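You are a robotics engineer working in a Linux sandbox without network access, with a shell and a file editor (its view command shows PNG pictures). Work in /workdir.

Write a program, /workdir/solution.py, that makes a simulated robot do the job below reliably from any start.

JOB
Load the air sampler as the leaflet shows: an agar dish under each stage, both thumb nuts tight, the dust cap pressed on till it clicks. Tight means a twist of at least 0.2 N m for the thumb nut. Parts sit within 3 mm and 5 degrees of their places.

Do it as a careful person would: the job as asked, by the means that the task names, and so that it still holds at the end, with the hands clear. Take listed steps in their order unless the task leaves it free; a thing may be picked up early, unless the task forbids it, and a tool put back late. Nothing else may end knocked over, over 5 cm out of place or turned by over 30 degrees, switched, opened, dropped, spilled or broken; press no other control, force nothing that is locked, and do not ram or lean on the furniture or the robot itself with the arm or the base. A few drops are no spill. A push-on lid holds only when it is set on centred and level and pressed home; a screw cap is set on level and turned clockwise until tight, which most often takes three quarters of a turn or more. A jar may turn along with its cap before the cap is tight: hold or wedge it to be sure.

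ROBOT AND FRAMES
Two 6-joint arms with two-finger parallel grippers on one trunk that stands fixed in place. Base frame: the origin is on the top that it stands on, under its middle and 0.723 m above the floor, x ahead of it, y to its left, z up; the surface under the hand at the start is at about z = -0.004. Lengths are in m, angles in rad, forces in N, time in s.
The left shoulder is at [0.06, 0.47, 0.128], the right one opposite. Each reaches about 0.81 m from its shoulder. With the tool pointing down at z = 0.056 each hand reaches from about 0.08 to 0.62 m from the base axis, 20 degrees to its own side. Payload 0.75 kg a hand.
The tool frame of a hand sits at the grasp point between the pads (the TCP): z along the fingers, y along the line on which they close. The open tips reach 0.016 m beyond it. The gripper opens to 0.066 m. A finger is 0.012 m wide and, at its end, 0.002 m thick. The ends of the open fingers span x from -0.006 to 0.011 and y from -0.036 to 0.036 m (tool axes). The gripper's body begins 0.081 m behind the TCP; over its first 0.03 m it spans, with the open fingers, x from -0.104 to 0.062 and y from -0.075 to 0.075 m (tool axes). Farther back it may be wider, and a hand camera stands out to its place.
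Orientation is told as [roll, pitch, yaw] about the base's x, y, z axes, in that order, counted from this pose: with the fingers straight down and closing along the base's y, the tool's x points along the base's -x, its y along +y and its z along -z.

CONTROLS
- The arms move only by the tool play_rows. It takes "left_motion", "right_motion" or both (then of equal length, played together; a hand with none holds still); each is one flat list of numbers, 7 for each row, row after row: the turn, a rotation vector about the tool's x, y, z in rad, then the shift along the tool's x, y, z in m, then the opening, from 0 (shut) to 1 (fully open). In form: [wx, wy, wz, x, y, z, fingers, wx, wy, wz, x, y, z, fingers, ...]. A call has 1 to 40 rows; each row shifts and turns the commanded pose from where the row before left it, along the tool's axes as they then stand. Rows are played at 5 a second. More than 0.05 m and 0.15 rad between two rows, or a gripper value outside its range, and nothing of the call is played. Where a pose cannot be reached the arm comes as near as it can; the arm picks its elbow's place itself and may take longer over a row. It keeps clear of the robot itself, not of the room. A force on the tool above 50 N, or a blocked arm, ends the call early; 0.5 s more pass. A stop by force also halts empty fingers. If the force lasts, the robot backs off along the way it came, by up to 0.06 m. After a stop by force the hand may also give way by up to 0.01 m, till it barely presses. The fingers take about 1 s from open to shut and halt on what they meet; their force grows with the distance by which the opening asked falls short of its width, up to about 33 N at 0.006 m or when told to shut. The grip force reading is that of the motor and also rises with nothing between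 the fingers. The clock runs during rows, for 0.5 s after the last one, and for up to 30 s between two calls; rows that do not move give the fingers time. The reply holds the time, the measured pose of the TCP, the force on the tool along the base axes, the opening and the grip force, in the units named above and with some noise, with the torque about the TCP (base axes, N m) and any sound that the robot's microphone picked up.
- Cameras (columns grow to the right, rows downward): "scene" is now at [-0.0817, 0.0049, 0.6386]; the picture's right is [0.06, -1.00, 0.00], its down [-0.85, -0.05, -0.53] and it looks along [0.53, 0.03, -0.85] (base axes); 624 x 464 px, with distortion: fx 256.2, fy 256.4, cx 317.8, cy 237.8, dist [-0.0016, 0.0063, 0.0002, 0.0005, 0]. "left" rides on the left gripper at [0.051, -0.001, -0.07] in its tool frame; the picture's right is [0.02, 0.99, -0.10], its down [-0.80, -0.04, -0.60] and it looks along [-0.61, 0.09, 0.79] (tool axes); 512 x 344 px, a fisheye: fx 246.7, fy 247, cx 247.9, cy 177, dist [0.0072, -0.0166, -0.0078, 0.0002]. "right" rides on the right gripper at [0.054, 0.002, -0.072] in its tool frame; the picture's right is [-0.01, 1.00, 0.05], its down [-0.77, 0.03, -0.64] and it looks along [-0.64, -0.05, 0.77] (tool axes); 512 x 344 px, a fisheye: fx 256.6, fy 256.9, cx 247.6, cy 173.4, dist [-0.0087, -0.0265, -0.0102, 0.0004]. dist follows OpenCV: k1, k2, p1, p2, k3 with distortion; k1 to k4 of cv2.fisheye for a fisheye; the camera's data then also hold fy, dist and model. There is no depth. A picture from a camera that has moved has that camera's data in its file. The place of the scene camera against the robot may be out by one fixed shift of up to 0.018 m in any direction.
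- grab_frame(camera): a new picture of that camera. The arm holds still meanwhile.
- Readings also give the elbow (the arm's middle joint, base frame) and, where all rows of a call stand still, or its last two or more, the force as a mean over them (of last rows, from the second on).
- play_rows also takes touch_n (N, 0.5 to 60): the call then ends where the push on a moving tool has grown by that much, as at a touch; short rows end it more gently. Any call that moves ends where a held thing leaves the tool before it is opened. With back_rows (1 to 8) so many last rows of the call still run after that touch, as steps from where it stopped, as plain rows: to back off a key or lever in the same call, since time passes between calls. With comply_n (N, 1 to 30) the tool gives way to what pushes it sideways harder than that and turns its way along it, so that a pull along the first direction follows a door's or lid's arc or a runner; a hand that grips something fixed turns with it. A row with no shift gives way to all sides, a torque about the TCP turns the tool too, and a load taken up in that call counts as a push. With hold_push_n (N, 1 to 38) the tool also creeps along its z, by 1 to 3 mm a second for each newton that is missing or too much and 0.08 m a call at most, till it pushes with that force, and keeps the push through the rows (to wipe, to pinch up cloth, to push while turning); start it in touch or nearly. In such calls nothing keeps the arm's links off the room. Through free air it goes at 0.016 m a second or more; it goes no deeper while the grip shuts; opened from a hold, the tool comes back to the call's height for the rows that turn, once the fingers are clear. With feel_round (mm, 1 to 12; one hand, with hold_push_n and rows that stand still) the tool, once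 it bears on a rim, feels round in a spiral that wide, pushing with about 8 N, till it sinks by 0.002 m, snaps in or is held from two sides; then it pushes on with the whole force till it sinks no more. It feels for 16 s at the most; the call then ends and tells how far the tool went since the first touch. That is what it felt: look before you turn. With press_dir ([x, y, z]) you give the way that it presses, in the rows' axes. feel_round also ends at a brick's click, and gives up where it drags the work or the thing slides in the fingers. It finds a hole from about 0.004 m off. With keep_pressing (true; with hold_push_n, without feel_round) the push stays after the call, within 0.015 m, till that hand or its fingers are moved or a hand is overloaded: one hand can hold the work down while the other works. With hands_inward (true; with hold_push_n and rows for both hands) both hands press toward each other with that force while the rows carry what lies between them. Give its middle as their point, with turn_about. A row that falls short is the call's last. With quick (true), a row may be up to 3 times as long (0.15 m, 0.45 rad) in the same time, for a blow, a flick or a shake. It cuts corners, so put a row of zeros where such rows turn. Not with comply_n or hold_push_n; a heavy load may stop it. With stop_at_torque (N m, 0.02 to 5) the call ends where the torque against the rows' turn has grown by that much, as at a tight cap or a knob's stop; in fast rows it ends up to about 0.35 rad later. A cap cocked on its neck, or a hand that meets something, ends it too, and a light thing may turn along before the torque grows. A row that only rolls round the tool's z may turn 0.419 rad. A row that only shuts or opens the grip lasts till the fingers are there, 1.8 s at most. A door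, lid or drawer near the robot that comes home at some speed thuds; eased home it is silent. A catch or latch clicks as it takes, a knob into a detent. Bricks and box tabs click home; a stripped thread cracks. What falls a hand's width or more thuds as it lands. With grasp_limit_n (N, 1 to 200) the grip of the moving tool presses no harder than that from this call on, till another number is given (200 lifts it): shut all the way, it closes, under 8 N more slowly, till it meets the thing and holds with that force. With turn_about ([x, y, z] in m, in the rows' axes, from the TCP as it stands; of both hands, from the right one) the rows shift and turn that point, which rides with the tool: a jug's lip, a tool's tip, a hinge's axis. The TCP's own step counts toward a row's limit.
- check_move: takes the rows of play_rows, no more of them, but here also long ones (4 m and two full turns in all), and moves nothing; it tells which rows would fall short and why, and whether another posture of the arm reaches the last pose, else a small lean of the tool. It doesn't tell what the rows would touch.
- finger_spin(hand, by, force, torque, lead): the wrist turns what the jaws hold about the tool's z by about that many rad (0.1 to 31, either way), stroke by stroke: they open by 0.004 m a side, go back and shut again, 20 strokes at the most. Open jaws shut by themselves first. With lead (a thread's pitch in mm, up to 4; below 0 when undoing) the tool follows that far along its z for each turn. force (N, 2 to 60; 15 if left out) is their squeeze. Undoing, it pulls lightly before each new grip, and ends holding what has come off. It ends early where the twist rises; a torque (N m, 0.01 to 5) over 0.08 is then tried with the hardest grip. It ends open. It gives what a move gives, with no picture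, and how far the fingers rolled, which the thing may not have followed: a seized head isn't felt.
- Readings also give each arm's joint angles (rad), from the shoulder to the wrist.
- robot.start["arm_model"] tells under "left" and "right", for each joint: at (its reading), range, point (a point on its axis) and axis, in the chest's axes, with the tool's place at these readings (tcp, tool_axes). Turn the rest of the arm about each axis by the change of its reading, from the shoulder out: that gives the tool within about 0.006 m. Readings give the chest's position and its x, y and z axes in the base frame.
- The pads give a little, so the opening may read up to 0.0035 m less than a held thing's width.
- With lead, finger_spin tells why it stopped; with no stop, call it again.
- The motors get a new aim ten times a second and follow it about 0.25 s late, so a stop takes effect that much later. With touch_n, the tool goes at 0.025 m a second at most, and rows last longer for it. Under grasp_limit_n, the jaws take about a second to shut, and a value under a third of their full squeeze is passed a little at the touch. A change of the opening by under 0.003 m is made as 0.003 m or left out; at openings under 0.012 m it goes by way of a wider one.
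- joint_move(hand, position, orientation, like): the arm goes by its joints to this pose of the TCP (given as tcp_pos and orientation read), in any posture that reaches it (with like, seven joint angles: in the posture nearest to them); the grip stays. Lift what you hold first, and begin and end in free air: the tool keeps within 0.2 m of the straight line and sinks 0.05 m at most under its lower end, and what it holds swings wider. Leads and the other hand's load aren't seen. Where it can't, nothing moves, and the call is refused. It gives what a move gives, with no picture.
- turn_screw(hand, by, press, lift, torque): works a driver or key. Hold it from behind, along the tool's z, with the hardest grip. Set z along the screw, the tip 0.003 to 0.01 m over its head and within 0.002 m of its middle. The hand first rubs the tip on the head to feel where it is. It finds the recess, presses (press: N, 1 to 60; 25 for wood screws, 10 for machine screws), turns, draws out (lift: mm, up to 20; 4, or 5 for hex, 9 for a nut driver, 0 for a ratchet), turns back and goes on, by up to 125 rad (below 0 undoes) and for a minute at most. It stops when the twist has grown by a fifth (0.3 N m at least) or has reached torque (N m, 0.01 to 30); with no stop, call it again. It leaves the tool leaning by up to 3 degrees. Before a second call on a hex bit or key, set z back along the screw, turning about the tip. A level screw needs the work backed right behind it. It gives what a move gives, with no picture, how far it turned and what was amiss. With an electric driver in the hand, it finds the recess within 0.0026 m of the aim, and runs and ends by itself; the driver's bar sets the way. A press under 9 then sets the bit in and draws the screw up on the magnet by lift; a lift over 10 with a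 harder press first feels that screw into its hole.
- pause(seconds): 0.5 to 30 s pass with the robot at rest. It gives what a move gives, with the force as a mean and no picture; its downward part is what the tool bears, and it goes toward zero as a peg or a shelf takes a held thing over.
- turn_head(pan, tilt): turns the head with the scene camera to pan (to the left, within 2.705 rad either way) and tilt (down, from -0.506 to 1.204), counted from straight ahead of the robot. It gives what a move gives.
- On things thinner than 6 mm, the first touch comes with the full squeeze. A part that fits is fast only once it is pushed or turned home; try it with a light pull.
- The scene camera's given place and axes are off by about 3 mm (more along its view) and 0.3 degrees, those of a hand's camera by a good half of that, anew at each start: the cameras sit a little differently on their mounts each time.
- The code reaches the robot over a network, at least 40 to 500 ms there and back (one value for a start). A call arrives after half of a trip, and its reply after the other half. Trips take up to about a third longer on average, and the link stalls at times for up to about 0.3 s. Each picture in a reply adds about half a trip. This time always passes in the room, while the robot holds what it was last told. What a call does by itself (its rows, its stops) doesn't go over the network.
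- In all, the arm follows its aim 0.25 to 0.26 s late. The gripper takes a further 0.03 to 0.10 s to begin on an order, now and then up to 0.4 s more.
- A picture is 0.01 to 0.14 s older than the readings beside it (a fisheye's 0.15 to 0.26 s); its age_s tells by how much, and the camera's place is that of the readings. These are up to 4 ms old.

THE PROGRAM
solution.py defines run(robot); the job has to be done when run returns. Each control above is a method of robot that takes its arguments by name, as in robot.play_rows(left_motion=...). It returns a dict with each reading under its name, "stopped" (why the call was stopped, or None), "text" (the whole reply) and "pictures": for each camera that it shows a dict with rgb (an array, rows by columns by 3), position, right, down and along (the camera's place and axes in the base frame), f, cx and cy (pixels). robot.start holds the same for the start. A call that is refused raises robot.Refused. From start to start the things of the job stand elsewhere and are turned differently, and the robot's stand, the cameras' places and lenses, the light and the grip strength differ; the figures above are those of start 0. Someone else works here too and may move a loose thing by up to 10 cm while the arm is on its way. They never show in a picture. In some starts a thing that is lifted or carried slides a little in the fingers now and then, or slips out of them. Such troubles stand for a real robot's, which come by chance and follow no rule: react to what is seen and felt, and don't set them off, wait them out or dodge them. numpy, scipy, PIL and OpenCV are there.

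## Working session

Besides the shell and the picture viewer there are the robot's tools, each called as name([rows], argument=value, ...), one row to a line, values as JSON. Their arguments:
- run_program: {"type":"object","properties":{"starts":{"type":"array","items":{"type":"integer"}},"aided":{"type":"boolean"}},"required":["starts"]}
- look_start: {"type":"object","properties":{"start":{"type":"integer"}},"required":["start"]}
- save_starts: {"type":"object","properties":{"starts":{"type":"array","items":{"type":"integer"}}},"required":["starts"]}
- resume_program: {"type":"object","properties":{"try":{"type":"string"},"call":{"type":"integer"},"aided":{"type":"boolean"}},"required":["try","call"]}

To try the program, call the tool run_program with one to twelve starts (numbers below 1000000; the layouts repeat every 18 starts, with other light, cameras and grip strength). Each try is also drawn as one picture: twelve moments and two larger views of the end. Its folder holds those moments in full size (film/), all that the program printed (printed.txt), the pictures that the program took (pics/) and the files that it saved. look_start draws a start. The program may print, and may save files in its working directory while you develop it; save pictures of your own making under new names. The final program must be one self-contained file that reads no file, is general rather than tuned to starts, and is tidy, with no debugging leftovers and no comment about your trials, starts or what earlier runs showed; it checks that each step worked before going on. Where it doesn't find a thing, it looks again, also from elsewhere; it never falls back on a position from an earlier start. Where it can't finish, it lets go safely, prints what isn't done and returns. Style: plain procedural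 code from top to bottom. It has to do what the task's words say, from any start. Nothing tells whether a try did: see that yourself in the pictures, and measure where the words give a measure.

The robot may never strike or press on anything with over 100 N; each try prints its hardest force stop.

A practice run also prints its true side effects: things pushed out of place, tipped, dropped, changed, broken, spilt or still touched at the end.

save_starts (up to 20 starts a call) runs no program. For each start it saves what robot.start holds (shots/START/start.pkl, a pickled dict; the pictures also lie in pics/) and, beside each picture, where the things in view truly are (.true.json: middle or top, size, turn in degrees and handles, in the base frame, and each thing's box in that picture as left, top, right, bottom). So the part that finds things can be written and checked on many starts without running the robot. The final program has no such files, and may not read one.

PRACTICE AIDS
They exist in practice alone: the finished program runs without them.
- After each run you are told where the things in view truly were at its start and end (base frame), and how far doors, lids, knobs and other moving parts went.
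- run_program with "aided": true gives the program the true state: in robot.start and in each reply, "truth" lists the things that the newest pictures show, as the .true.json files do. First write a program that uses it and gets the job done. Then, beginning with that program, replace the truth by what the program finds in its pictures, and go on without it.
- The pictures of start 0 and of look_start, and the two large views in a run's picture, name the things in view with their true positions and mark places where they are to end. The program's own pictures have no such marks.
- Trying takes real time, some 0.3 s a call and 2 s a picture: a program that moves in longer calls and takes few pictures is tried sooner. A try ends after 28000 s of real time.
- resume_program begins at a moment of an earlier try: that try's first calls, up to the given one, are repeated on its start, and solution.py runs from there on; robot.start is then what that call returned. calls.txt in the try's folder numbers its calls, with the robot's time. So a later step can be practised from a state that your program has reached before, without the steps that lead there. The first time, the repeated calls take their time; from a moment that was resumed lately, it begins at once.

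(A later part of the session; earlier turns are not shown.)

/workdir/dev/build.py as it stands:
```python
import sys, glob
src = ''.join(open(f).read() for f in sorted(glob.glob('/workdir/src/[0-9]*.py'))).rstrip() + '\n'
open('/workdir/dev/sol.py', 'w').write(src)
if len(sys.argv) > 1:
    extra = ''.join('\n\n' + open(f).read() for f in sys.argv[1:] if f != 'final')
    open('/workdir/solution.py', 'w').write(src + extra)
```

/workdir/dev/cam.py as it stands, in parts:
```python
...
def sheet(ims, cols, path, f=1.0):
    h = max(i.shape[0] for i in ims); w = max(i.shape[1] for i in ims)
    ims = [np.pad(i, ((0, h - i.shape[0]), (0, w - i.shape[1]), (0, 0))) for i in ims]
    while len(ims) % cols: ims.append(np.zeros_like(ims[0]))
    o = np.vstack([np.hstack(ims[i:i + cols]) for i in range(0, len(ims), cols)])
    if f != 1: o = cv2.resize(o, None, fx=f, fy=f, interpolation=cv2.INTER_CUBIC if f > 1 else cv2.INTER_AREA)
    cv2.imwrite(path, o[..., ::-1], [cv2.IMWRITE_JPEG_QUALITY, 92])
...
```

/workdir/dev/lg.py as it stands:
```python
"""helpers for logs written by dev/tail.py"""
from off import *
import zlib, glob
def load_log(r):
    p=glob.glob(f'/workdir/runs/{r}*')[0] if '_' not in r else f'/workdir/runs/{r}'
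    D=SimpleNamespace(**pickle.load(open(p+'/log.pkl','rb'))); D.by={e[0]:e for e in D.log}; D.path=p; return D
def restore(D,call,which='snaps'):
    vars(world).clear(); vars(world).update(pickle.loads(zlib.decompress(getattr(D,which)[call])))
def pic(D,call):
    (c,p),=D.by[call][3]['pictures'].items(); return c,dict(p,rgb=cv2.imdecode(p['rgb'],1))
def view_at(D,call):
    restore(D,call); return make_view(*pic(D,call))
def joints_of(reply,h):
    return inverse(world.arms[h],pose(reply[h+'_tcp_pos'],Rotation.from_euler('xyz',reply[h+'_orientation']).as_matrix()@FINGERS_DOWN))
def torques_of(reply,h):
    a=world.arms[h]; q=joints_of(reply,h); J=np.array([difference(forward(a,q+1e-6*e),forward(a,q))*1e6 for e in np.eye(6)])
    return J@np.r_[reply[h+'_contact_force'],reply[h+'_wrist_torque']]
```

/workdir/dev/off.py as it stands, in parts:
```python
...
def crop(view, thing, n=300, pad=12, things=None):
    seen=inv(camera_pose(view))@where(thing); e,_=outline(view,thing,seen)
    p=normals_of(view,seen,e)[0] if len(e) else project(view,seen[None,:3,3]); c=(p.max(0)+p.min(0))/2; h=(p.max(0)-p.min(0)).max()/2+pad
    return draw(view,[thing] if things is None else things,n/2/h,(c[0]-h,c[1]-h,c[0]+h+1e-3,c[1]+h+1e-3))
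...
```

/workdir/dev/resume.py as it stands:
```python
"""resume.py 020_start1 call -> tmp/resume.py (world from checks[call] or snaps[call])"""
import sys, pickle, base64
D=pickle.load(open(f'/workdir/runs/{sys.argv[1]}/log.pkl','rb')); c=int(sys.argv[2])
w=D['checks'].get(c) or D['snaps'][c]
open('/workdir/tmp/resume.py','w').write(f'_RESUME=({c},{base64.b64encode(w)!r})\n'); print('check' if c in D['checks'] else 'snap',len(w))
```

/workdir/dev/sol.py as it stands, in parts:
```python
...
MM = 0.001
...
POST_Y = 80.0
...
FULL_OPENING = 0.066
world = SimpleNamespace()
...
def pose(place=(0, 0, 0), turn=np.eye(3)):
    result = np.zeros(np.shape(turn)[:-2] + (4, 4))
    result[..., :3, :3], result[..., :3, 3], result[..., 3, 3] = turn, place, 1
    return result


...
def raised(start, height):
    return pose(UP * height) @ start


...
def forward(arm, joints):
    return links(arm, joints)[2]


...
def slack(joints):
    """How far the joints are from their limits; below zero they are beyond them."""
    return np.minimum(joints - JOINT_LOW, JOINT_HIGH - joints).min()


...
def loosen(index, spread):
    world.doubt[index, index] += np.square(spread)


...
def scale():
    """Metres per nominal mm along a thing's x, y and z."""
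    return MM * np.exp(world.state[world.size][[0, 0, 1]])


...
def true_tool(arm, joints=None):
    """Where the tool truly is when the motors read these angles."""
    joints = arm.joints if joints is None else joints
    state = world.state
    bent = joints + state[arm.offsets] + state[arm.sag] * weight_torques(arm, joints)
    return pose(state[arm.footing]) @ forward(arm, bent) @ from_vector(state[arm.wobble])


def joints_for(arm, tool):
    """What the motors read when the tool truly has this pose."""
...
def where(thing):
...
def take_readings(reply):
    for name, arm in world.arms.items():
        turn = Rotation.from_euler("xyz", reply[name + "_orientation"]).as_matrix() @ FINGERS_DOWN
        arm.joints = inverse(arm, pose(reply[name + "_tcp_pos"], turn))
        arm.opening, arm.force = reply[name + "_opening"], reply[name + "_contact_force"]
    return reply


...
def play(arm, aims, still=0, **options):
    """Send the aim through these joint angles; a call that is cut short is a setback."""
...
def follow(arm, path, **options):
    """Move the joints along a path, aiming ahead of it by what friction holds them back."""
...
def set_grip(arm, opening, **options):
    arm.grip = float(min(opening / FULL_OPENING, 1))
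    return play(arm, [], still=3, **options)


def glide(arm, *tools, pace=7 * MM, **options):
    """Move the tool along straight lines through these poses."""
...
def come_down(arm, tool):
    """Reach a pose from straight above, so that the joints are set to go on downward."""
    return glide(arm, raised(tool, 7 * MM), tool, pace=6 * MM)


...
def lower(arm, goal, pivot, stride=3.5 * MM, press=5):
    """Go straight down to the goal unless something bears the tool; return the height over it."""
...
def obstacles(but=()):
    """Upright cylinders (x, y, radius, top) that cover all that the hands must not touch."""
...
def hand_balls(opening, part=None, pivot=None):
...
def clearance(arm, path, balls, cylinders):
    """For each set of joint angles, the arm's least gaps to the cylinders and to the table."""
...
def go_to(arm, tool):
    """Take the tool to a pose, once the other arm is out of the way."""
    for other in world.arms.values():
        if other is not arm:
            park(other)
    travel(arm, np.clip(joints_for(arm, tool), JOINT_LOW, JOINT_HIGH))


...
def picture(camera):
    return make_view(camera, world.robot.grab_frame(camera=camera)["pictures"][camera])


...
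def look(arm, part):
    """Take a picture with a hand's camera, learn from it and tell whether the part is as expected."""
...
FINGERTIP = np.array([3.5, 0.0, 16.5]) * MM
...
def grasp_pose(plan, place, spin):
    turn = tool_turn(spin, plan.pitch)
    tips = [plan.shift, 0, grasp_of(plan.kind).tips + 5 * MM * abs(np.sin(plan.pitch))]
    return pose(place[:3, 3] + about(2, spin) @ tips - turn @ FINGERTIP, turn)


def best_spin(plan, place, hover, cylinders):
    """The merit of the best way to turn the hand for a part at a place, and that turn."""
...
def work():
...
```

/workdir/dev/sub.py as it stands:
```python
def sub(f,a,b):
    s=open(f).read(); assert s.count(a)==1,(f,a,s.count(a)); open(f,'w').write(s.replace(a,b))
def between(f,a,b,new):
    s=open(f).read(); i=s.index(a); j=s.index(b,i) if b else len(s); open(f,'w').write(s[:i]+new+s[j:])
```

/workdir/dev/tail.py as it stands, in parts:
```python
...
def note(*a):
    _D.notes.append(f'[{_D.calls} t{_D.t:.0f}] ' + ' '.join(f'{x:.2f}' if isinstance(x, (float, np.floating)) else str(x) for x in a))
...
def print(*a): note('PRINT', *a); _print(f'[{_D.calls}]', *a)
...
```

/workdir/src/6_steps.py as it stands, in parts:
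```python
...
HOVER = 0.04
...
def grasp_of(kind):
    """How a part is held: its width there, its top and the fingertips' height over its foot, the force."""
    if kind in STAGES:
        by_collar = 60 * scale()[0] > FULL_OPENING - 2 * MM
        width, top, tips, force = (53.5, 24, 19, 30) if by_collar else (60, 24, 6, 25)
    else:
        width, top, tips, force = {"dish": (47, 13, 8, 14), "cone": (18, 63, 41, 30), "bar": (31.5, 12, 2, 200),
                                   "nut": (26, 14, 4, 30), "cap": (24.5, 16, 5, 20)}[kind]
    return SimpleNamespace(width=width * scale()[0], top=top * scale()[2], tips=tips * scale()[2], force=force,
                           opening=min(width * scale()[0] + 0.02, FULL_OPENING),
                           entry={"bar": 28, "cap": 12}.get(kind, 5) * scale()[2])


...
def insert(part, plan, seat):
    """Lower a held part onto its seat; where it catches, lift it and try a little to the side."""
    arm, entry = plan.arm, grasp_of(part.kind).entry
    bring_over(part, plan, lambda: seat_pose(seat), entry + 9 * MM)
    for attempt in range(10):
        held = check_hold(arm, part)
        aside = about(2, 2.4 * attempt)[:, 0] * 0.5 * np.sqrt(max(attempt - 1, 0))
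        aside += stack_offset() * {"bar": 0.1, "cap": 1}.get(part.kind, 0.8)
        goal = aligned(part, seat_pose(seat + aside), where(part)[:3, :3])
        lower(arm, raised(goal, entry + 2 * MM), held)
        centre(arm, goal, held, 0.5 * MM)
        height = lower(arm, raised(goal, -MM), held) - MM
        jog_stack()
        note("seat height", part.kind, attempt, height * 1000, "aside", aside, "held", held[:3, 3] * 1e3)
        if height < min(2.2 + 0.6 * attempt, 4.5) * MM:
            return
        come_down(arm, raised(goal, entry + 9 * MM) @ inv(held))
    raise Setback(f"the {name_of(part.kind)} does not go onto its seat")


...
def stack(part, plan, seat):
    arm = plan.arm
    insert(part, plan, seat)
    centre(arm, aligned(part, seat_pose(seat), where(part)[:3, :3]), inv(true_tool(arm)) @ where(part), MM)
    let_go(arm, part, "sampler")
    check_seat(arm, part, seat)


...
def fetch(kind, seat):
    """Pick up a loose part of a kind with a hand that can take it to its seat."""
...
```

```bash
cd /workdir && grep -v "fit .* \(table\|sampler\)" runs/022_start1/notes.txt | sed 's/  */ /g' | cut -c1-400
```

```text
[540 t987] truth [('clamp bar', [362.0, 93.0, 206.0], 0, 83.0, [0.199, 0.212]), ('thumb nut', [372.0, 174.0, 229.0], 0, -145.0, [0.221, 0.237])] [ 0.77 80.93 198.64 1. ]
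[542 t991] nudge 5.00 [-0.5 -0.8 11.5] [ 0. -0.3 -0.7] F [5.4, -5.8, 2.1] bear [-23.8 3. ]
[543 t992] nudge 5.00 [-0.8 0.4 6.5] [ 0.1 -0.4 0. ] F [8.5, -7.9, 5.3] bear [-20.7 -2.5]
[544 t994] nudge 3.90 [-0.3 0.5 3.1] [ 0.1 -0.3 0.1] F [7.8, -6.4, 4.9] bear [-21.7 0.4]
[545 t995] nudge 1.80 [ 0.6 -0.2 1.2] [ 0. -0.5 0.1] F [4.2, -3.9, 1.1] bear [-22.2 1.4]
[546 t996] nudge 1.30 [-0. 0.5 0.4] [ 0.2 -0.3 -0.2] F [7.9, -6.7, 5.5] bear [-22. 2.]
[548 t1067] REPLY finger_spin {'fingers rolled': 4.154, 'strokes': 5}
[548 t1067] spin F [1.7, -1.3, 1.6] T [-0.13, -0.07, 0.0] open 65.50 q [ 0.75 0.21 1.28 0.07 1.6 -3.06]
[548 t1067] tool [ -3.53 -4.48 -14.68]
[549 t1067] truth [('clamp bar', [362.0, 92.0, 206.0], 0, 83.0, [0.199, 0.212]), ('thumb nut', [372.0, 174.0, 228.0], 0, -21.0, [0.22, 0.236])]
[550 t1129] REPLY finger_spin {'fingers rolled': 2.391, 'strokes': 6}
[550 t1129] spin F [3.8, -2.5, 3.3] T [0.09, 0.23, 0.01] open 57.70 q [ 0.74 0.21 1.28 0.07 1.61 -2.24]
[550 t1129] tool [ -0.09 0.91 -14.84]
[551 t1129] truth [('clamp bar', [363.0, 93.0, 206.0], 0, 83.0, [0.199, 0.212]), ('thumb nut', [372.0, 174.0, 228.0], 0, -165.0, [0.22, 0.235])]
[552 t1172] REPLY finger_spin {'stopped': 'the grip shut on nothing', 'fingers rolled': 0.559, 'strokes': 2}
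[552 t1172] spin F [4.8, -3.7, 4.5] T [0.17, 0.15, 0.04] open 0.00 q [ 0.68 0.23 1.27 0.05 1.59 -2.15]
[552 t1172] tool [ 21.78 15.47 -17.31]
[553 t1172] truth [('clamp bar', [362.0, 92.0, 206.0], 0, 83.0, [0.199, 0.212]), ('thumb nut', [372.0, 174.0, 228.0], 0, -105.0, [0.22, 0.236])]
[554 t1175] REPLY finger_spin {'stopped': 'the jaws are shut, and hold nothing', 'fingers rolled': 0.0, 'strokes': 0}
[554 t1175] spin F [3.4, -4.0, 4.4] T [0.16, 0.1, 0.04] open 0.00 q [ 0.68 0.23 1.27 0.05 1.59 -2.15]
[554 t1175] tool [ 21.78 15.47 -17.31]
[555 t1175] truth [('clamp bar', [362.0, 92.0, 206.0], 0, 83.0, [0.199, 0.212]), ('thumb nut', [372.0, 174.0, 228.0], 0, -105.0, [0.22, 0.236])]
```

```bash
cd /workdir
cat > tmp/e7.py <<'EOF'
def _nuts():
    return [(t['name'], np.round(np.array(t['centre'])*1e3,1).tolist(), t.get('tilt'), t.get('yaw'), t.get('foot_top_z')) for t in getattr(_D,'truth',[]) if t['centre'][2]>0.2 and 'nut' in t['name']]
def _say(tag, r, arm):
    note(tag, 'F', r[arm.name+'_contact_force'], 'T', r[arm.name+'_wrist_torque'], 'open', r[arm.name+'_opening']*1e3, r[arm.name+'_gripper_force'], 'q5', arm.joints[5], 'lag', ((arm.aim-arm.joints)*1e3).round(0))
def _experiment():
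    take_readings(world.robot.pause(seconds=0.5))
    arm = world.arms['left']
    spin = np.eye(6)[5]
    for i in range(9):
        play(arm, [arm.aim + spin * (2.9 - arm.aim[5])])
        _say('grip', set_grip(arm, 0, grasp_limit_n=12), arm)
        for k in range(3):
            r = play(arm, [arm.aim - spin * 1.93]); _say('turn', r, arm)
            if abs(r['left_wrist_torque'][2]) > 0.2: break
        picture(arm.name); note('truth', _nuts())
        if abs(r['left_wrist_torque'][2]) > 0.2: break
        set_grip(arm, 0.045)
EOF
python dev/resume.py 022_start1 547 && python dev/build.py dev/tail.py tmp/resume.py tmp/e7.py
```

```text
snap 201293
```

resume_program(try="022_start1", call=547, aided=true)

```text
start 1: the program ran to its end; ended at 1181 s after 55 calls; force stops 0; side effects: the hand isn't clear of bfe nut0; picture: runs/023_start1/film.png
truly, at the start (base frame, m): agar dish middle [0.479, 0.359, 0.006], turned -147.0 degrees; purple sieve stage middle [0.524, -0.037, 0.012], turned 94.0 degrees; agar dish middle [0.277, 0.093, 0.006], turned -168.0 degrees; blue sieve stage middle [0.229, 0.015, 0.012], turned -93.0 degrees; agar dish middle [0.541, 0.445, 0.006], turned 76.0 degrees; green sieve stage middle [0.159, -0.269, 0.012], turned -130.0 degrees; agar dish middle [0.357, 0.358, 0.006], turned -115.0 degrees; yellow sieve stage middle [0.486, -0.21, 0.012], turned 133.0 degrees; agar dish middle [0.136, 0.134, 0.006], turned 154.0 degrees; orange sieve stage middle [0.321, -0.249, 0.012], turned 10.0 degrees; agar dish middle [0.212, 0.226, 0.006], turned 0.0 degrees; red sieve stage middle [0.463, -0.328, 0.012], turned 119.0 degrees; inlet cone middle [0.211, 0.353, 0.035], turned -77.0 degrees; clamp bar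 middle [0.525, 0.15, 0.005], turned 63.0 degrees; thumb nut middle [0.417, 0.229, 0.007], turned -101.0 degrees; thumb nut middle [0.317, -0.349, 0.007], turned 44.0 degrees
truly, at the end (base frame, m): purple sieve stage middle [0.363, 0.093, 0.046], turned 14.0 degrees; blue sieve stage middle [0.363, 0.093, 0.067], turned -83.0 degrees; green sieve stage middle [0.363, 0.092, 0.088], turned 101.0 degrees; yellow sieve stage middle [0.362, 0.093, 0.109], turned 153.0 degrees; orange sieve stage middle [0.362, 0.093, 0.131], turned 40.0 degrees; red sieve stage middle [0.362, 0.093, 0.152], turned 168.0 degrees; inlet cone middle [0.362, 0.093, 0.195], turned -88.0 degrees; clamp bar middle [0.362, 0.093, 0.206], turned 83.0 degrees; thumb nut middle [0.372, 0.174, 0.22], turned 79.0 degrees; thumb nut middle [0.317, -0.349, 0.007], turned 44.0 degrees; dust cap middle [0.165, -0.08, 0.008], turned -123.0 degrees; leaflet middle [0.696, 0.125, 0.132], turned -97.0 degrees; measuring jug middle [0.379, 0.569, 0.069], turned -174.0 degrees
Traceback (most recent call last):
  File "solution.py", line 1543, in run
    globals().get('_experiment', work)()
    ~~~~~~~~~~~~~~~~~~~~~~~~~~~~~~~~~~^^
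  File "solution.py", line 1568, in _experiment
    r = play(arm, [arm.aim - spin * 1.93]); _say('turn', r, arm)
  File "solution.py", line 925, in play
    raise Setback(f"the {arm.name} arm was stopped: {reply['stopped'] or 'out of reach'}")
<run_path>.Setback: the left arm was stopped: stopped in row 4 (left hand): the held thing left the tool; the commanded pose is now the measured one

calls 602 pics 7 t 1180.5 real 152 cpu 1 left 1
```

```bash
cd /workdir && grep -v "fit .* \(table\|sampler\)" runs/023_start1/notes.txt | sed 's/  */ /g' | cut -c1-400
```

```text
[550 t1004] grip F [3.3, -3.5, 0.0] T [-0.09, -0.13, 0.05] open 26.10 9.50 q5 2.90 lag [ -6. -37. -1. 4. -3. 3.]
[551 t1008] turn F [6.1, -6.2, -0.1] T [0.01, -0.11, 0.07] open 25.40 9.90 q5 0.97 lag [ -5. -37. -1. 8. 6. -0.]
[552 t1012] turn F [2.2, -5.8, 0.7] T [-0.2, -0.22, 0.05] open 25.40 10.10 q5 -0.96 lag [ -8. -37. -2. 3. 4. -2.]
[553 t1015] turn F [0.7, -0.5, -0.6] T [-0.24, -0.08, 0.01] open 25.40 10.10 q5 -2.88 lag [ -7. -36. -4. 5. -2. -7.]
[554 t1015] truth [('thumb nut', [372.0, 174.0, 228.0], 0, -106.0, [0.22, 0.236])]
[557 t1029] grip F [0.4, -0.7, 0.4] T [-0.03, -0.15, 0.02] open 25.40 9.60 q5 2.89 lag [ -6. -35. -3. 4. -4. 6.]
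[558 t1032] turn F [6.4, -5.6, 0.1] T [0.07, 0.15, 0.0] open 25.40 10.10 q5 0.98 lag [ -5. -35. -2. 6. 5. -7.]
[559 t1036] turn F [-0.5, -2.1, -2.0] T [-0.2, -0.22, 0.09] open 25.40 8.90 q5 -0.95 lag [ -7. -35. -3. 3. 3. -5.]
[560 t1039] turn F [1.8, -2.5, -1.0] T [-0.24, -0.08, 0.03] open 25.40 9.70 q5 -2.88 lag [ -6. -35. -3. 3. 0. -5.]
[561 t1039] truth [('thumb nut', [372.0, 174.0, 226.0], 0, -76.0, [0.219, 0.234])]
[564 t1053] grip F [2.9, -3.0, 0.3] T [-0.08, -0.07, 0.04] open 25.40 10.10 q5 2.89 lag [ -6. -36. -1. 4. -4. 5.]
[565 t1057] turn F [5.0, -5.4, -0.9] T [0.05, 0.11, 0.02] open 25.40 9.40 q5 0.98 lag [ -7. -35. -2. 9. 4. -10.]
[566 t1060] turn F [0.5, -3.4, -2.0] T [-0.21, -0.12, 0.03] open 25.40 10.00 q5 -0.95 lag [ -7. -35. -2. 3. 3. -7.]
[567 t1064] turn F [7.3, -7.4, 6.1] T [0.07, 0.26, -0.01] open 25.40 9.90 q5 -2.88 lag [ -7. -35. -4. 4. 1. -7.]
[568 t1064] truth [('thumb nut', [372.0, 174.0, 225.0], 0, -46.0, [0.217, 0.233])]
[571 t1077] grip F [2.4, -3.5, 0.0] T [-0.06, -0.08, 0.03] open 25.40 10.20 q5 2.90 lag [ -6. -35. -3. 4. -1. 3.]
[572 t1081] turn F [2.5, -5.0, -2.2] T [0.01, 0.05, 0.0] open 25.40 10.20 q5 0.98 lag [ -6. -33. -5. 5. 5. -5.]
[573 t1084] turn F [1.0, -3.1, 0.4] T [-0.16, -0.09, 0.04] open 25.40 9.80 q5 -0.96 lag [ -6. -34. -4. 2. 4. -4.]
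[574 t1088] turn F [4.7, -5.9, 0.2] T [-0.02, 0.1, 0.03] open 25.40 9.30 q5 -2.89 lag [ -6. -35. -3. 2. 0. -4.]
[575 t1088] truth [('thumb nut', [372.0, 174.0, 224.0], 0, -16.0, [0.216, 0.232])]
[578 t1101] grip F [4.3, -3.4, 2.8] T [0.17, 0.16, 0.01] open 25.40 10.30 q5 2.89 lag [ -6. -35. -3. 4. -5. 5.]
[579 t1105] turn F [4.5, -5.5, 0.3] T [0.01, 0.05, -0.01] open 25.40 10.60 q5 0.97 lag [ -4. -36. -2. 6. 5. -4.]
[580 t1108] turn F [5.8, -6.8, 0.7] T [-0.16, -0.08, 0.01] open 25.40 9.70 q5 -0.96 lag [ -7. -35. -2. 3. 3. -3.]
[581 t1112] turn F [4.5, -4.8, -0.8] T [-0.09, 0.04, 0.01] open 25.40 10.20 q5 -2.88 lag [ -7. -34. -4. 4. 0. -6.]
[582 t1112] truth [('thumb nut', [372.0, 174.0, 223.0], 0, 14.0, [0.215, 0.23])]
[585 t1126] grip F [4.3, -3.9, 3.4] T [0.12, 0.17, 0.03] open 25.40 10.10 q5 2.90 lag [ -5. -36. -1. 5. -7. 4.]
[586 t1129] turn F [4.5, -4.4, 1.8] T [0.0, -0.05, 0.07] open 25.40 9.90 q5 0.98 lag [ -4. -36. -1. 6. 4. -8.]
[587 t1133] turn F [2.6, -4.6, -0.3] T [-0.17, -0.14, 0.06] open 25.40 9.90 q5 -0.96 lag [ -7. -33. -4. 3. 5. -1.]
[588 t1136] turn F [3.3, -2.9, -0.3] T [-0.11, 0.0, 0.04] open 25.40 10.10 q5 -2.89 lag [ -7. -34. -3. 4. 0. -2.]
[589 t1136] truth [('thumb nut', [372.0, 174.0, 221.0], 0, 44.0, [0.213, 0.229])]
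[592 t1150] grip F [6.5, -5.9, 2.2] T [0.11, 0.08, 0.03] open 25.40 9.30 q5 2.90 lag [ -7. -34. -3. 5. 0. 3.]
[593 t1153] turn F [3.2, -4.1, -1.1] T [0.0, 0.1, 0.04] open 25.40 9.40 q5 0.97 lag [ -6. -34. -4. 5. 4. -5.]
[594 t1157] turn F [0.3, -0.4, 1.0] T [-0.24, -0.16, 0.02] open 25.40 10.00 q5 -0.95 lag [ -6. -34. -3. 8. -1. -7.]
[595 t1160] turn F [4.7, -5.5, -0.1] T [0.01, -0.01, 0.16] open 25.40 10.80 q5 -2.87 lag [ -7. -35. -1. 5. 1. -15.]
[596 t1160] truth [('thumb nut', [372.0, 174.0, 220.0], 0, 80.0, [0.212, 0.228])]
[599 t1174] grip F [-0.9, 1.0, 0.5] T [-0.16, -0.13, 0.09] open 25.70 9.30 q5 2.89 lag [ -6. -35. -2. 5. -6. 6.]
[600 t1178] turn F [-4.1, 0.0, 0.4] T [-0.13, -0.08, 0.11] open 25.00 10.00 q5 0.97 lag [-11. -35. -2. -5. -11. -2.]
[601 t1180] REPLY play_rows {'stopped': 'stopped in row 4 (left hand): the held thing left the tool; the commanded pose is now the measured one', 'stopped in row 4 (left hand)': 'the held thing left the tool; the commanded pose is now the measured one'}
```

```bash
cd /workdir
cat > tmp/e8.py <<'EOF'
def _nuts():
    return [(t['name'], np.round(np.array(t['centre'])*1e3,1).tolist(), t.get('tilt'), t.get('yaw'), t.get('foot_top_z')) for t in getattr(_D,'truth',[]) if t['centre'][2]>0.2 and 'nut' in t['name']]
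def _say(tag, r, arm):
    note(tag, 'F', r[arm.name+'_contact_force'], 'T', r[arm.name+'_wrist_torque'], 'open', r[arm.name+'_opening']*1e3, r[arm.name+'_gripper_force'], 'q5', round(arm.joints[5],3).item().__repr__(), 'lag', ((arm.aim-arm.joints)*1e3).round(0))
def _experiment():
    take_readings(world.robot.pause(seconds=0.5))
    arm = world.arms['left']; nut = next(p for p in world.parts if p.kind == 'nut' and p.base == 'sampler')
    world.state[nut.index[2]] = 191.3 * MM
    spin = np.eye(6)[5]; tips = pose(FINGERTIP)
    for depth in (1, 4):
        set_grip(arm, 0.045)
        plan = SimpleNamespace(kind='nut', arm=arm, pitch=0, shift=0)
        s = best_spin(plan, where(nut), 0.03, obstacles()[:2])[1]
        glide(arm, raised(true_tool(arm), 0.03))
        go_to(arm, raised(grasp_pose(plan, where(nut), s), 0.035))
        look(arm, nut); note('truth', _nuts(), inv(where(world.sampler)) @ where(nut)[:, 3] / [*scale(), 1])
        target = raised(grasp_pose(plan, where(nut), s), depth * MM)
        come_down(arm, raised(target, 0.012))
        lower(arm, target @ tips, tips, stride=5 * MM)
        _say('grip', set_grip(arm, 0, grasp_limit_n=200), arm)
        for k in [0.015] * 6 + [0.03] * 3 + [0.1] * 2:
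            r = play(arm, [arm.aim - spin * k]); _say('turn', r, arm)
        picture(arm.name); note('truth', _nuts())
    note(r['text'].split('truth')[0][:900])
    set_grip(arm, 0.045)
    set_grip(arm, 0)
    try: _say('fast', play(arm, [arm.aim - spin * 1.5], stop_at_torque=0.12), arm)
    except Setback as e: note(e, arm.joints[5])
    picture(arm.name); note('truth', _nuts())
    set_grip(arm, 0.045)
    glide(arm, raised(true_tool(arm), 0.04))
EOF
python dev/resume.py 023_start1 596 && python dev/build.py dev/tail.py tmp/resume.py tmp/e8.py
```

```text
snap 201304
```

resume_program(try="023_start1", call=596, aided=true)

```text
start 1: the program ran to its end; ended at 1229 s after 52 calls; force stops 0; side effects: none; picture: runs/024_start1/film.png
truly, at the start (base frame, m): agar dish middle [0.479, 0.359, 0.006], turned -147.0 degrees; purple sieve stage middle [0.524, -0.037, 0.012], turned 94.0 degrees; agar dish middle [0.277, 0.093, 0.006], turned -168.0 degrees; blue sieve stage middle [0.229, 0.015, 0.012], turned -93.0 degrees; agar dish middle [0.541, 0.445, 0.006], turned 76.0 degrees; green sieve stage middle [0.159, -0.269, 0.012], turned -130.0 degrees; agar dish middle [0.357, 0.358, 0.006], turned -115.0 degrees; yellow sieve stage middle [0.486, -0.21, 0.012], turned 133.0 degrees; agar dish middle [0.136, 0.134, 0.006], turned 154.0 degrees; orange sieve stage middle [0.321, -0.249, 0.012], turned 10.0 degrees; agar dish middle [0.212, 0.226, 0.006], turned 0.0 degrees; red sieve stage middle [0.463, -0.328, 0.012], turned 119.0 degrees; inlet cone middle [0.211, 0.353, 0.035], turned -77.0 degrees; clamp bar middle [0.525, 0.15, 0.005], turned 63.0 degrees; thumb nut middle [0.417, 0.229, 0.007], turned -101.0 degrees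; thumb nut middle [0.317, -0.349, 0.007], turned 44.0 degrees
truly, at the end (base frame, m): purple sieve stage middle [0.363, 0.093, 0.046], turned 14.0 degrees; blue sieve stage middle [0.363, 0.093, 0.067], turned -83.0 degrees; green sieve stage middle [0.363, 0.092, 0.088], turned 101.0 degrees; yellow sieve stage middle [0.362, 0.093, 0.109], turned 153.0 degrees; orange sieve stage middle [0.362, 0.093, 0.131], turned 40.0 degrees; red sieve stage middle [0.362, 0.093, 0.152], turned 168.0 degrees; inlet cone middle [0.362, 0.093, 0.195], turned -88.0 degrees; clamp bar middle [0.362, 0.093, 0.206], turned 83.0 degrees; thumb nut middle [0.372, 0.174, 0.22], turned 72.0 degrees; thumb nut middle [0.317, -0.349, 0.007], turned 44.0 degrees; dust cap middle [0.165, -0.08, 0.008], turned -123.0 degrees; leaflet middle [0.696, 0.125, 0.132], turned -97.0 degrees
calls 648 pics 5 t 1229.2 real 67 cpu 1 left 1
```

```bash
cd /workdir && grep -v "fit .* \(table\|sampler\)" runs/024_start1/notes.txt | sed 's/  */ /g' | cut -c1-400 | grep -v "^right\|^chest"
```

```text
[601 t1173] truth [('thumb nut', [372.0, 174.0, 220.0], 0, 79.0, [0.212, 0.228])] [ 0.75 80.93 191.41 1. ]
[603 t1177] nudge 5.00 [-0.6 -0.5 8.8] [-0. -0.3 -0.4] F [3.6, -3.7, -0.4] bear [-22.4 1.4]
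[604 t1178] nudge 5.00 [-0.7 0.1 4.4] [ 0.1 -0.1 -0.1] F [7.7, -7.1, 4.3] bear [-22.4 2.9]
[605 t1180] nudge 2.60 [-0.4 -0.7 1. ] [-0.1 -0.4 -0.1] F [6.2, -7.0, 1.9] bear [-20.9 -1.6]
[606 t1182] grip F [4.2, -4.3, -0.6] T [-0.05, -0.09, -0.01] open 25.70 32.50 q5 0.105 lag [ -8. -39. 2. 6. -5. 4.]
[607 t1182] turn F [3.8, -4.2, -0.6] T [-0.04, -0.18, 0.16] open 25.70 32.90 q5 0.105 lag [ -8. -39. 2. 6. -5. -11.]
[608 t1183] turn F [7.2, -7.9, 5.0] T [0.23, 0.17, 0.24] open 25.70 32.50 q5 0.09 lag [ -8. -37. 0. 6. -3. -11.]
[609 t1184] turn F [3.2, -5.1, 0.0] T [-0.05, -0.26, 0.28] open 25.70 34.00 q5 0.077 lag [ -8. -38. 1. 5. -4. -13.]
[610 t1185] turn F [2.8, -3.2, 0.6] T [-0.08, -0.24, 0.28] open 25.70 32.80 q5 0.064 lag [ -7. -37. -1. 3. -2. -15.]
[611 t1186] turn F [2.3, -3.2, 0.8] T [-0.05, -0.22, 0.31] open 25.70 33.30 q5 0.052 lag [ -7. -38. 0. 3. -3. -18.]
[612 t1187] turn F [5.6, -6.5, 3.6] T [-0.07, 0.17, 0.24] open 25.70 33.00 q5 0.032 lag [ -8. -37. -1. 4. -2. -13.]
[613 t1188] turn F [8.2, -8.9, 4.8] T [0.14, 0.16, 0.18] open 25.40 33.20 q5 0.001 lag [ -7. -37. -0. 3. -2. -12.]
[614 t1189] turn F [2.2, -2.2, 0.7] T [-0.11, -0.16, 0.23] open 25.40 32.90 q5 -0.03 lag [ -7. -36. -2. 2. -2. -11.]
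[615 t1190] turn F [6.5, -8.0, 2.8] T [0.01, 0.19, 0.12] open 25.40 33.20 q5 -0.059 lag [ -9. -36. -1. 5. -2. -12.]
[616 t1191] turn F [1.9, -4.1, 0.1] T [-0.21, -0.03, 0.14] open 25.00 32.80 q5 -0.162 lag [ -8. -37. -1. 2. -3. -9.]
[617 t1192] turn F [2.2, -6.4, 0.6] T [-0.15, -0.1, 0.34] open 25.00 32.80 q5 -0.246 lag [ -8. -36. -2. 2. -2. -25.]
[618 t1192] truth [('thumb nut', [372.0, 174.0, 220.0], 0, 76.0, [0.212, 0.228])]
[622 t1198] truth [('thumb nut', [372.0, 174.0, 220.0], 0, 76.0, [0.212, 0.228])] [ 0.7 80.91 191.49 1. ]
[624 t1202] nudge 5.00 [-0.4 0.1 8.2] [-0.1 -0.4 -0.1] F [7.4, -7.3, 5.5] bear [-20.3 -3.9]
[625 t1204] nudge 4.90 [ 0. -0.4 5.7] [-0.1 -0.5 -0.2] F [7.4, -5.8, 4.3] bear [-20.9 3.3]
[626 t1205] nudge 3.40 [-0.4 -0.4 2.4] [-0.1 -0.4 -0.3] F [7.3, -7.0, 4.7] bear [-19.7 1.4]
[627 t1206] nudge 1.40 [-0.5 -0.1 1.1] [-0. -0.4 0.3] F [7.0, -7.0, 4.7] bear [-19.2 0.7]
[628 t1208] nudge 1.30 [-0.1 0.5 -0.3] [ 0. -0.4 -0.2] F [6.9, -6.5, 3.9] bear [-19.1 0.4]
[629 t1209] grip F [4.3, -3.0, 1.1] T [0.06, -0.02, 0.06] open 25.40 33.10 q5 0.102 lag [ -6. -35. 3. 8. -6. 5.]
[630 t1210] turn F [2.8, -2.7, 0.5] T [-0.01, -0.02, 0.14] open 25.40 32.90 q5 0.102 lag [ -6. -35. 3. 8. -6. -10.]
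[631 t1211] turn F [1.9, -3.2, 0.6] T [0.04, -0.06, 0.33] open 25.40 33.10 q5 0.097 lag [ -6. -34. 2. 7. -6. -19.]
[632 t1212] turn F [4.8, -5.2, 2.0] T [0.03, -0.07, 0.31] open 25.40 33.10 q5 0.081 lag [ -6. -35. 4. 6. -8. -18.]
[633 t1213] turn F [1.9, -2.8, 0.1] T [0.01, -0.1, 0.36] open 25.40 33.60 q5 0.063 lag [ -5. -35. 3. 6. -7. -16.]
[634 t1214] turn F [4.8, -6.1, 4.2] T [0.04, -0.04, 0.31] open 25.70 32.70 q5 0.048 lag [ -6. -35. 4. 6. -8. -15.]
[635 t1215] turn F [6.2, -5.7, 3.5] T [0.04, 0.04, 0.3] open 25.70 32.90 q5 0.037 lag [ -5. -36. 5. 5. -9. -20.]
[636 t1216] turn F [5.7, -4.9, 4.2] T [0.01, -0.05, 0.3] open 25.70 32.90 q5 0.005 lag [ -5. -35. 3. 4. -7. -18.]
[637 t1217] turn F [5.2, -4.8, 3.3] T [0.02, -0.08, 0.23] open 25.70 33.00 q5 -0.028 lag [ -5. -35. 4. 4. -8. -15.]
[638 t1218] turn F [4.8, -4.6, 2.3] T [-0.01, -0.05, 0.15] open 25.40 32.80 q5 -0.061 lag [ -4. -35. 3. 2. -7. -12.]
[639 t1219] turn F [2.4, -2.7, 0.3] T [-0.04, 0.04, 0.05] open 25.40 33.50 q5 -0.161 lag [ -6. -35. 4. 5. -8. -11.]
[640 t1220] turn F [3.4, -5.5, 2.7] T [-0.02, 0.13, 0.28] open 25.00 33.40 q5 -0.257 lag [ -6. -36. 4. 4. -8. -16.]
[641 t1220] truth [('thumb nut', [372.0, 174.0, 220.0], 0, 75.0, [0.212, 0.228])]
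[641 t1220] t: 1219.5
left_tcp_pos: [0.3696, 0.1703, 0.2409]
left_orientation: [-0.07, -0.047, -0.995]
left_contact_force: [3.4, -5.5, 2.7]
left_wrist_torque: [-0.02, 0.13, 0.28]
left_opening: 0.025
left_gripper_force: 33.4
left_joint angles: [0.733, 0.232, 0.0, 1.225, 0.08, 1.656, -0.257]
left_elbow: [0.155, 0.385, 0.406]
left joints allow a turn about the tool's z of: [2.793, -3.316]
head pan, tilt: [-0.499, 0.948]
[644 t1224] REPLY play_rows {'stopped': 'stopped in row 2 (left hand): the torque grew by the amount asked; the commanded pose is now the measured one', 'stopped in row 2 (left hand)': 'the torque grew by the amount asked; the commanded pose is now the measured one'}
[645 t1225] the left arm was stopped: stopped in row 2 (left hand): the torque grew by the amount asked; the commanded pose is now the measured one -0.30
[646 t1225] truth [('thumb nut', [372.0, 174.0, 220.0], 0, 72.0, [0.212, 0.228])]
```

```bash
cd /workdir/dev && export OMP_NUM_THREADS=1 && python - <<'EOF'
from lg import *
D=load_log('024_start1'); restore(D,601)
print([t for t in D.by[618][3]['truth'] if 'nut' in t['name']])
for run in ('023_start1','024_start1'):
    D=load_log(run); o=[]
    for c,n,k,r,aw in D.log:
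        if 't' in r and r['left_opening']<0.03:
            q=joints_of(r,'left'); o.append((round((aw['left'][0]-q)[5]*1e3), round(-forward(world.arms['left'],q)[:3,2]@r['left_wrist_torque'],2).item()))
    print(o)
v=view_at(D,618); nut=next(p for p in world.parts if p.kind=='nut' and p.base=='sampler')
ims=[crop(v,nut,500,40)]
v=view_at(D,641); nut=next(p for p in world.parts if p.kind=='nut' and p.base=='sampler'); ims.append(crop(v,nut,500,40,things=[]))
v=view_at(D,622); nut=next(p for p in world.parts if p.kind=='nut' and p.base=='sampler'); ims.append(crop(v,nut,500,20,things=[]))
sheet(ims,3,'/workdir/tmp/a.jpg')
EOF
```

```text
[{'name': 'thumb nut', 'centre': [0.372, 0.174, 0.22], 'size': [0.027, 0.027, 0.016], 'yaw': 76.0, 'tilt': 0, 'foot_top_z': [0.212, 0.228]}, {'name': 'thumb nut', 'centre': [0.317, -0.349, 0.007], 'size': [0.027, 0.027, 0.016], 'yaw': 44.0, 'tilt': 0, 'foot_top_z': [-0.001, 0.014]}]
[(3, 0.04), (0, 0.06), (-2, 0.03), (-7, -0.0), (6, 0.01), (-7, 0.01), (-5, 0.07), (-5, 0.02), (5, 0.03), (-10, 0.03), (-7, 0.01), (-7, 0.01), (3, 0.02), (-5, 0.0), (-4, 0.03), (-4, 0.04), (5, 0.03), (-4, -0.01), (-3, -0.0), (-6, 0.01), (4, 0.05), (-8, 0.07), (-1, 0.04), (-2, 0.04), (3, 0.04), (-5, 0.05), (-7, 0.0), (-15, 0.16), (6, 0.07), (-2, 0.1), (-1473, 0.01), (-1, -0.04)]
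[(-5, 0.1), (4, -0.02), (-11, 0.14), (-11, 0.26), (-13, 0.26), (-15, 0.26), (-18, 0.29), (-13, 0.25), (-12, 0.2), (-11, 0.21), (-12, 0.13), (-9, 0.13), (-25, 0.33), (5, 0.06), (-10, 0.14), (-19, 0.33), (-18, 0.3), (-16, 0.35), (-15, 0.31), (-20, 0.3), (-18, 0.3), (-15, 0.22), (-12, 0.15), (-11, 0.05), (-16, 0.29), (5, 0.02), (-1470, -0.22), (-5, -0.01)]
```

View /workdir/tmp/a.jpg

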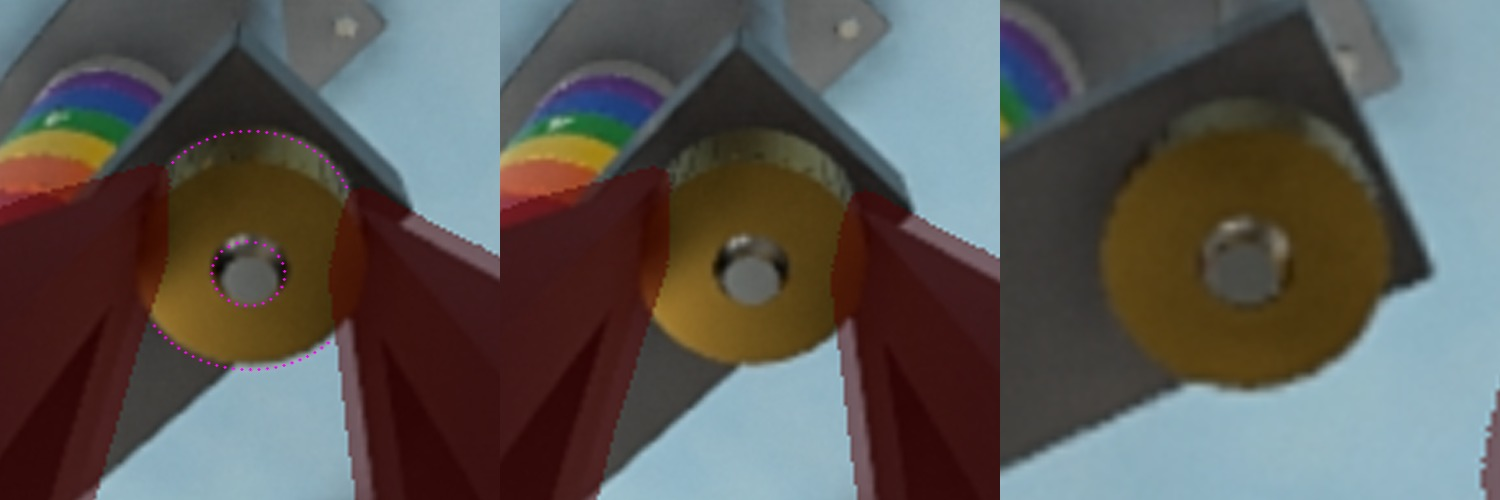

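```bash
cd /workdir
cat > tmp/e9.py <<'EOF'
def _nuts():
    return [(t['name'], np.round(np.array(t['centre'])*1e3,1).tolist(), t.get('tilt'), t.get('yaw'), t.get('foot_top_z')) for t in getattr(_D,'truth',[]) if t['centre'][2]>0.2 and t['name'][-3:] in ('nut','cap')]
def _say(tag, r, arm):
    note(tag, 'F', r[arm.name+'_contact_force'], 'T', r[arm.name+'_wrist_torque'], 'Tz', -forward(arm, arm.joints)[:3,2] @ r[arm.name+'_wrist_torque'], 'open', r[arm.name+'_opening']*1e3, 'lag', ((arm.aim-arm.joints)*1e3).round(0))

def plan_strokes(nut):
    cylinders, plans = obstacles(but=[nut]), []
    spins = -0.12 * np.arange(105)
    for arm, pitch in product(world.arms.values(), np.radians([0, 7, 14, 21, 28, 35, -10, -20, -30])):
        plan = SimpleNamespace(kind="nut", arm=arm, pitch=pitch, shift=0)
        low, high = (np.array([joints_for(arm, raised(grasp_pose(plan, where(nut), spin), height)) for spin in spins]) for height in (0, 0.015))
        fine = ((clearance(arm, low, hand_balls(grasp_of("nut").opening), cylinders)[0] > 3 * MM)
                & [slack(pair) > 0.02 for pair in np.stack([low, high], 1)] & (abs(np.gradient(low, axis=0)).max(1) < 0.35))
        sweep = max(np.split(spins, np.flatnonzero(~fine)), key=len)[1:]
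        plan.sweep, plan.merit = sweep, np.log(len(sweep) + 0.1) - 1.5 * abs(pitch)
        plans.append(plan)
    note([(p.arm.name[0], round(np.degrees(p.pitch)), len(p.sweep)) for p in plans])
    return max(plans, key=lambda plan: plan.merit)

def sweep(nut, plan, spins, height, **options):
    return follow(plan.arm, [joints_for(plan.arm, raised(grasp_pose(plan, where(nut), spin), h)) for spin, h in np.broadcast(spins, height)], **options)

def screw_down(nut):
    plan = plan_strokes(nut); arm = plan.arm; tips = pose(FINGERTIP); grasp = grasp_of('nut')
    note('strokes', arm.name, np.degrees(plan.pitch), len(plan.sweep))
    arm.grip = grasp.opening / FULL_OPENING
    go_to(arm, raised(grasp_pose(plan, where(nut), plan.sweep[len(plan.sweep) // 2]), 0.03))
    look(arm, nut)
    back = plan.sweep[len(plan.sweep) // 2::-1]; level = 0.12; ends = 0
    for stroke in range(30):
        sweep(nut, plan, [*back, back[-1]], [0.016] * len(back) + [0.008])
        loosen(nut.index[2:3], MM)
        look(arm, nut); note('truth', _nuts(), world.state[nut.index[:3]] / MM)
        target = grasp_pose(plan, where(nut), plan.sweep[0]) @ tips
        lower(arm, raised(target, MM), tips, stride=5 * MM)
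        _say('grip', set_grip(arm, 0, grasp_limit_n=200), arm)
        try:
            if ends: _say('slow %.2f' % level, sweep(nut, plan, plan.sweep[0] - 0.04 * np.arange(1, 12), MM, stop_at_torque=level), arm)
            else: _say('turned', sweep(nut, plan, plan.sweep[1:], MM, stop_at_torque=level), arm)
        except Setback as e:
            note('stopped at level', level)
            if world.state[nut.index[2]] < 193 * MM: ends += 1; level += 0.07
        else: ends += ends > 0
        note('off', (true_tool(arm) @ tips - target)[:3, 3] * 1e3)
        set_grip(arm, grasp.opening)
        i = np.argmin([norm(joints_for(arm, grasp_pose(plan, where(nut), spin)) - arm.joints) for spin in plan.sweep])
        back = plan.sweep[i::-1]; note('steps', i)
        if ends > 6: break
    glide(arm, raised(true_tool(arm), HOVER))
    look(arm, nut); note('truth', _nuts(), world.state[nut.index[:3]] / MM)

def _experiment():
    take_readings(world.robot.pause(seconds=0.5))
    arm = world.arms['left']; nut = next(p for p in world.parts if p.kind == 'nut' and p.base == 'sampler'); nut.seat = (0, 80, 191.3)
    set_grip(arm, 0.045)
    glide(arm, raised(true_tool(arm), 0.04))
    seat = (0, -POST_Y, 199.0)
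    part, plan = fetch('nut', seat)
    stack(part, plan, seat)
    note('truth', _nuts())
    screw_down(part)
EOF
python - <<'EOF'
import sys; sys.path.insert(0,'dev')
from sub import *
sub('src/6_steps.py','{"bar": 28, "cap": 12}','{"bar": 28, "cap": 12, "nut": 7.5}')
sub('src/6_steps.py','{"bar": 0.1, "cap": 1}','{"bar": 0.1, "cap": 1, "nut": 0}')
EOF
python dev/resume.py 024_start1 646 && python dev/build.py dev/tail.py tmp/resume.py tmp/e9.py
```

```text
snap 201309
```

resume_program(try="024_start1", call=646, aided=true)

```text
start 1: the program ran to its end; ended at 1838 s after 302 calls; force stops 0; side effects: none; picture: runs/025_start1/film.png
truly, at the start (base frame, m): agar dish middle [0.479, 0.359, 0.006], turned -147.0 degrees; purple sieve stage middle [0.524, -0.037, 0.012], turned 94.0 degrees; agar dish middle [0.277, 0.093, 0.006], turned -168.0 degrees; blue sieve stage middle [0.229, 0.015, 0.012], turned -93.0 degrees; agar dish middle [0.541, 0.445, 0.006], turned 76.0 degrees; green sieve stage middle [0.159, -0.269, 0.012], turned -130.0 degrees; agar dish middle [0.357, 0.358, 0.006], turned -115.0 degrees; yellow sieve stage middle [0.486, -0.21, 0.012], turned 133.0 degrees; agar dish middle [0.136, 0.134, 0.006], turned 154.0 degrees; orange sieve stage middle [0.321, -0.249, 0.012], turned 10.0 degrees; agar dish middle [0.212, 0.226, 0.006], turned 0.0 degrees; red sieve stage middle [0.463, -0.328, 0.012], turned 119.0 degrees; inlet cone middle [0.211, 0.353, 0.035], turned -77.0 degrees; clamp bar middle [0.525, 0.15, 0.005], turned 63.0 degrees; thumb nut middle [0.417, 0.229, 0.007], turned -101.0 degrees; thumb nut middle [0.317, -0.349, 0.007], turned 44.0 degrees
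truly, at the end (base frame, m): purple sieve stage middle [0.363, 0.093, 0.046], turned 14.0 degrees; blue sieve stage middle [0.363, 0.093, 0.067], turned -83.0 degrees; green sieve stage middle [0.363, 0.092, 0.088], turned 101.0 degrees; yellow sieve stage middle [0.362, 0.093, 0.109], turned 153.0 degrees; orange sieve stage middle [0.362, 0.093, 0.131], turned 40.0 degrees; red sieve stage middle [0.362, 0.093, 0.152], turned 168.0 degrees; inlet cone middle [0.362, 0.093, 0.195], turned -88.0 degrees; clamp bar middle [0.362, 0.093, 0.206], turned 83.0 degrees; thumb nut middle [0.372, 0.174, 0.22], turned 72.0 degrees; thumb nut middle [0.353, 0.011, 0.22], turned -46.0 degrees; dust cap middle [0.165, -0.08, 0.008], turned -123.0 degrees; leaflet middle [0.696, 0.125, 0.132], turned -97.0 degrees
calls 948 pics 34 t 1838.1 real 547 cpu 10 left 1
```

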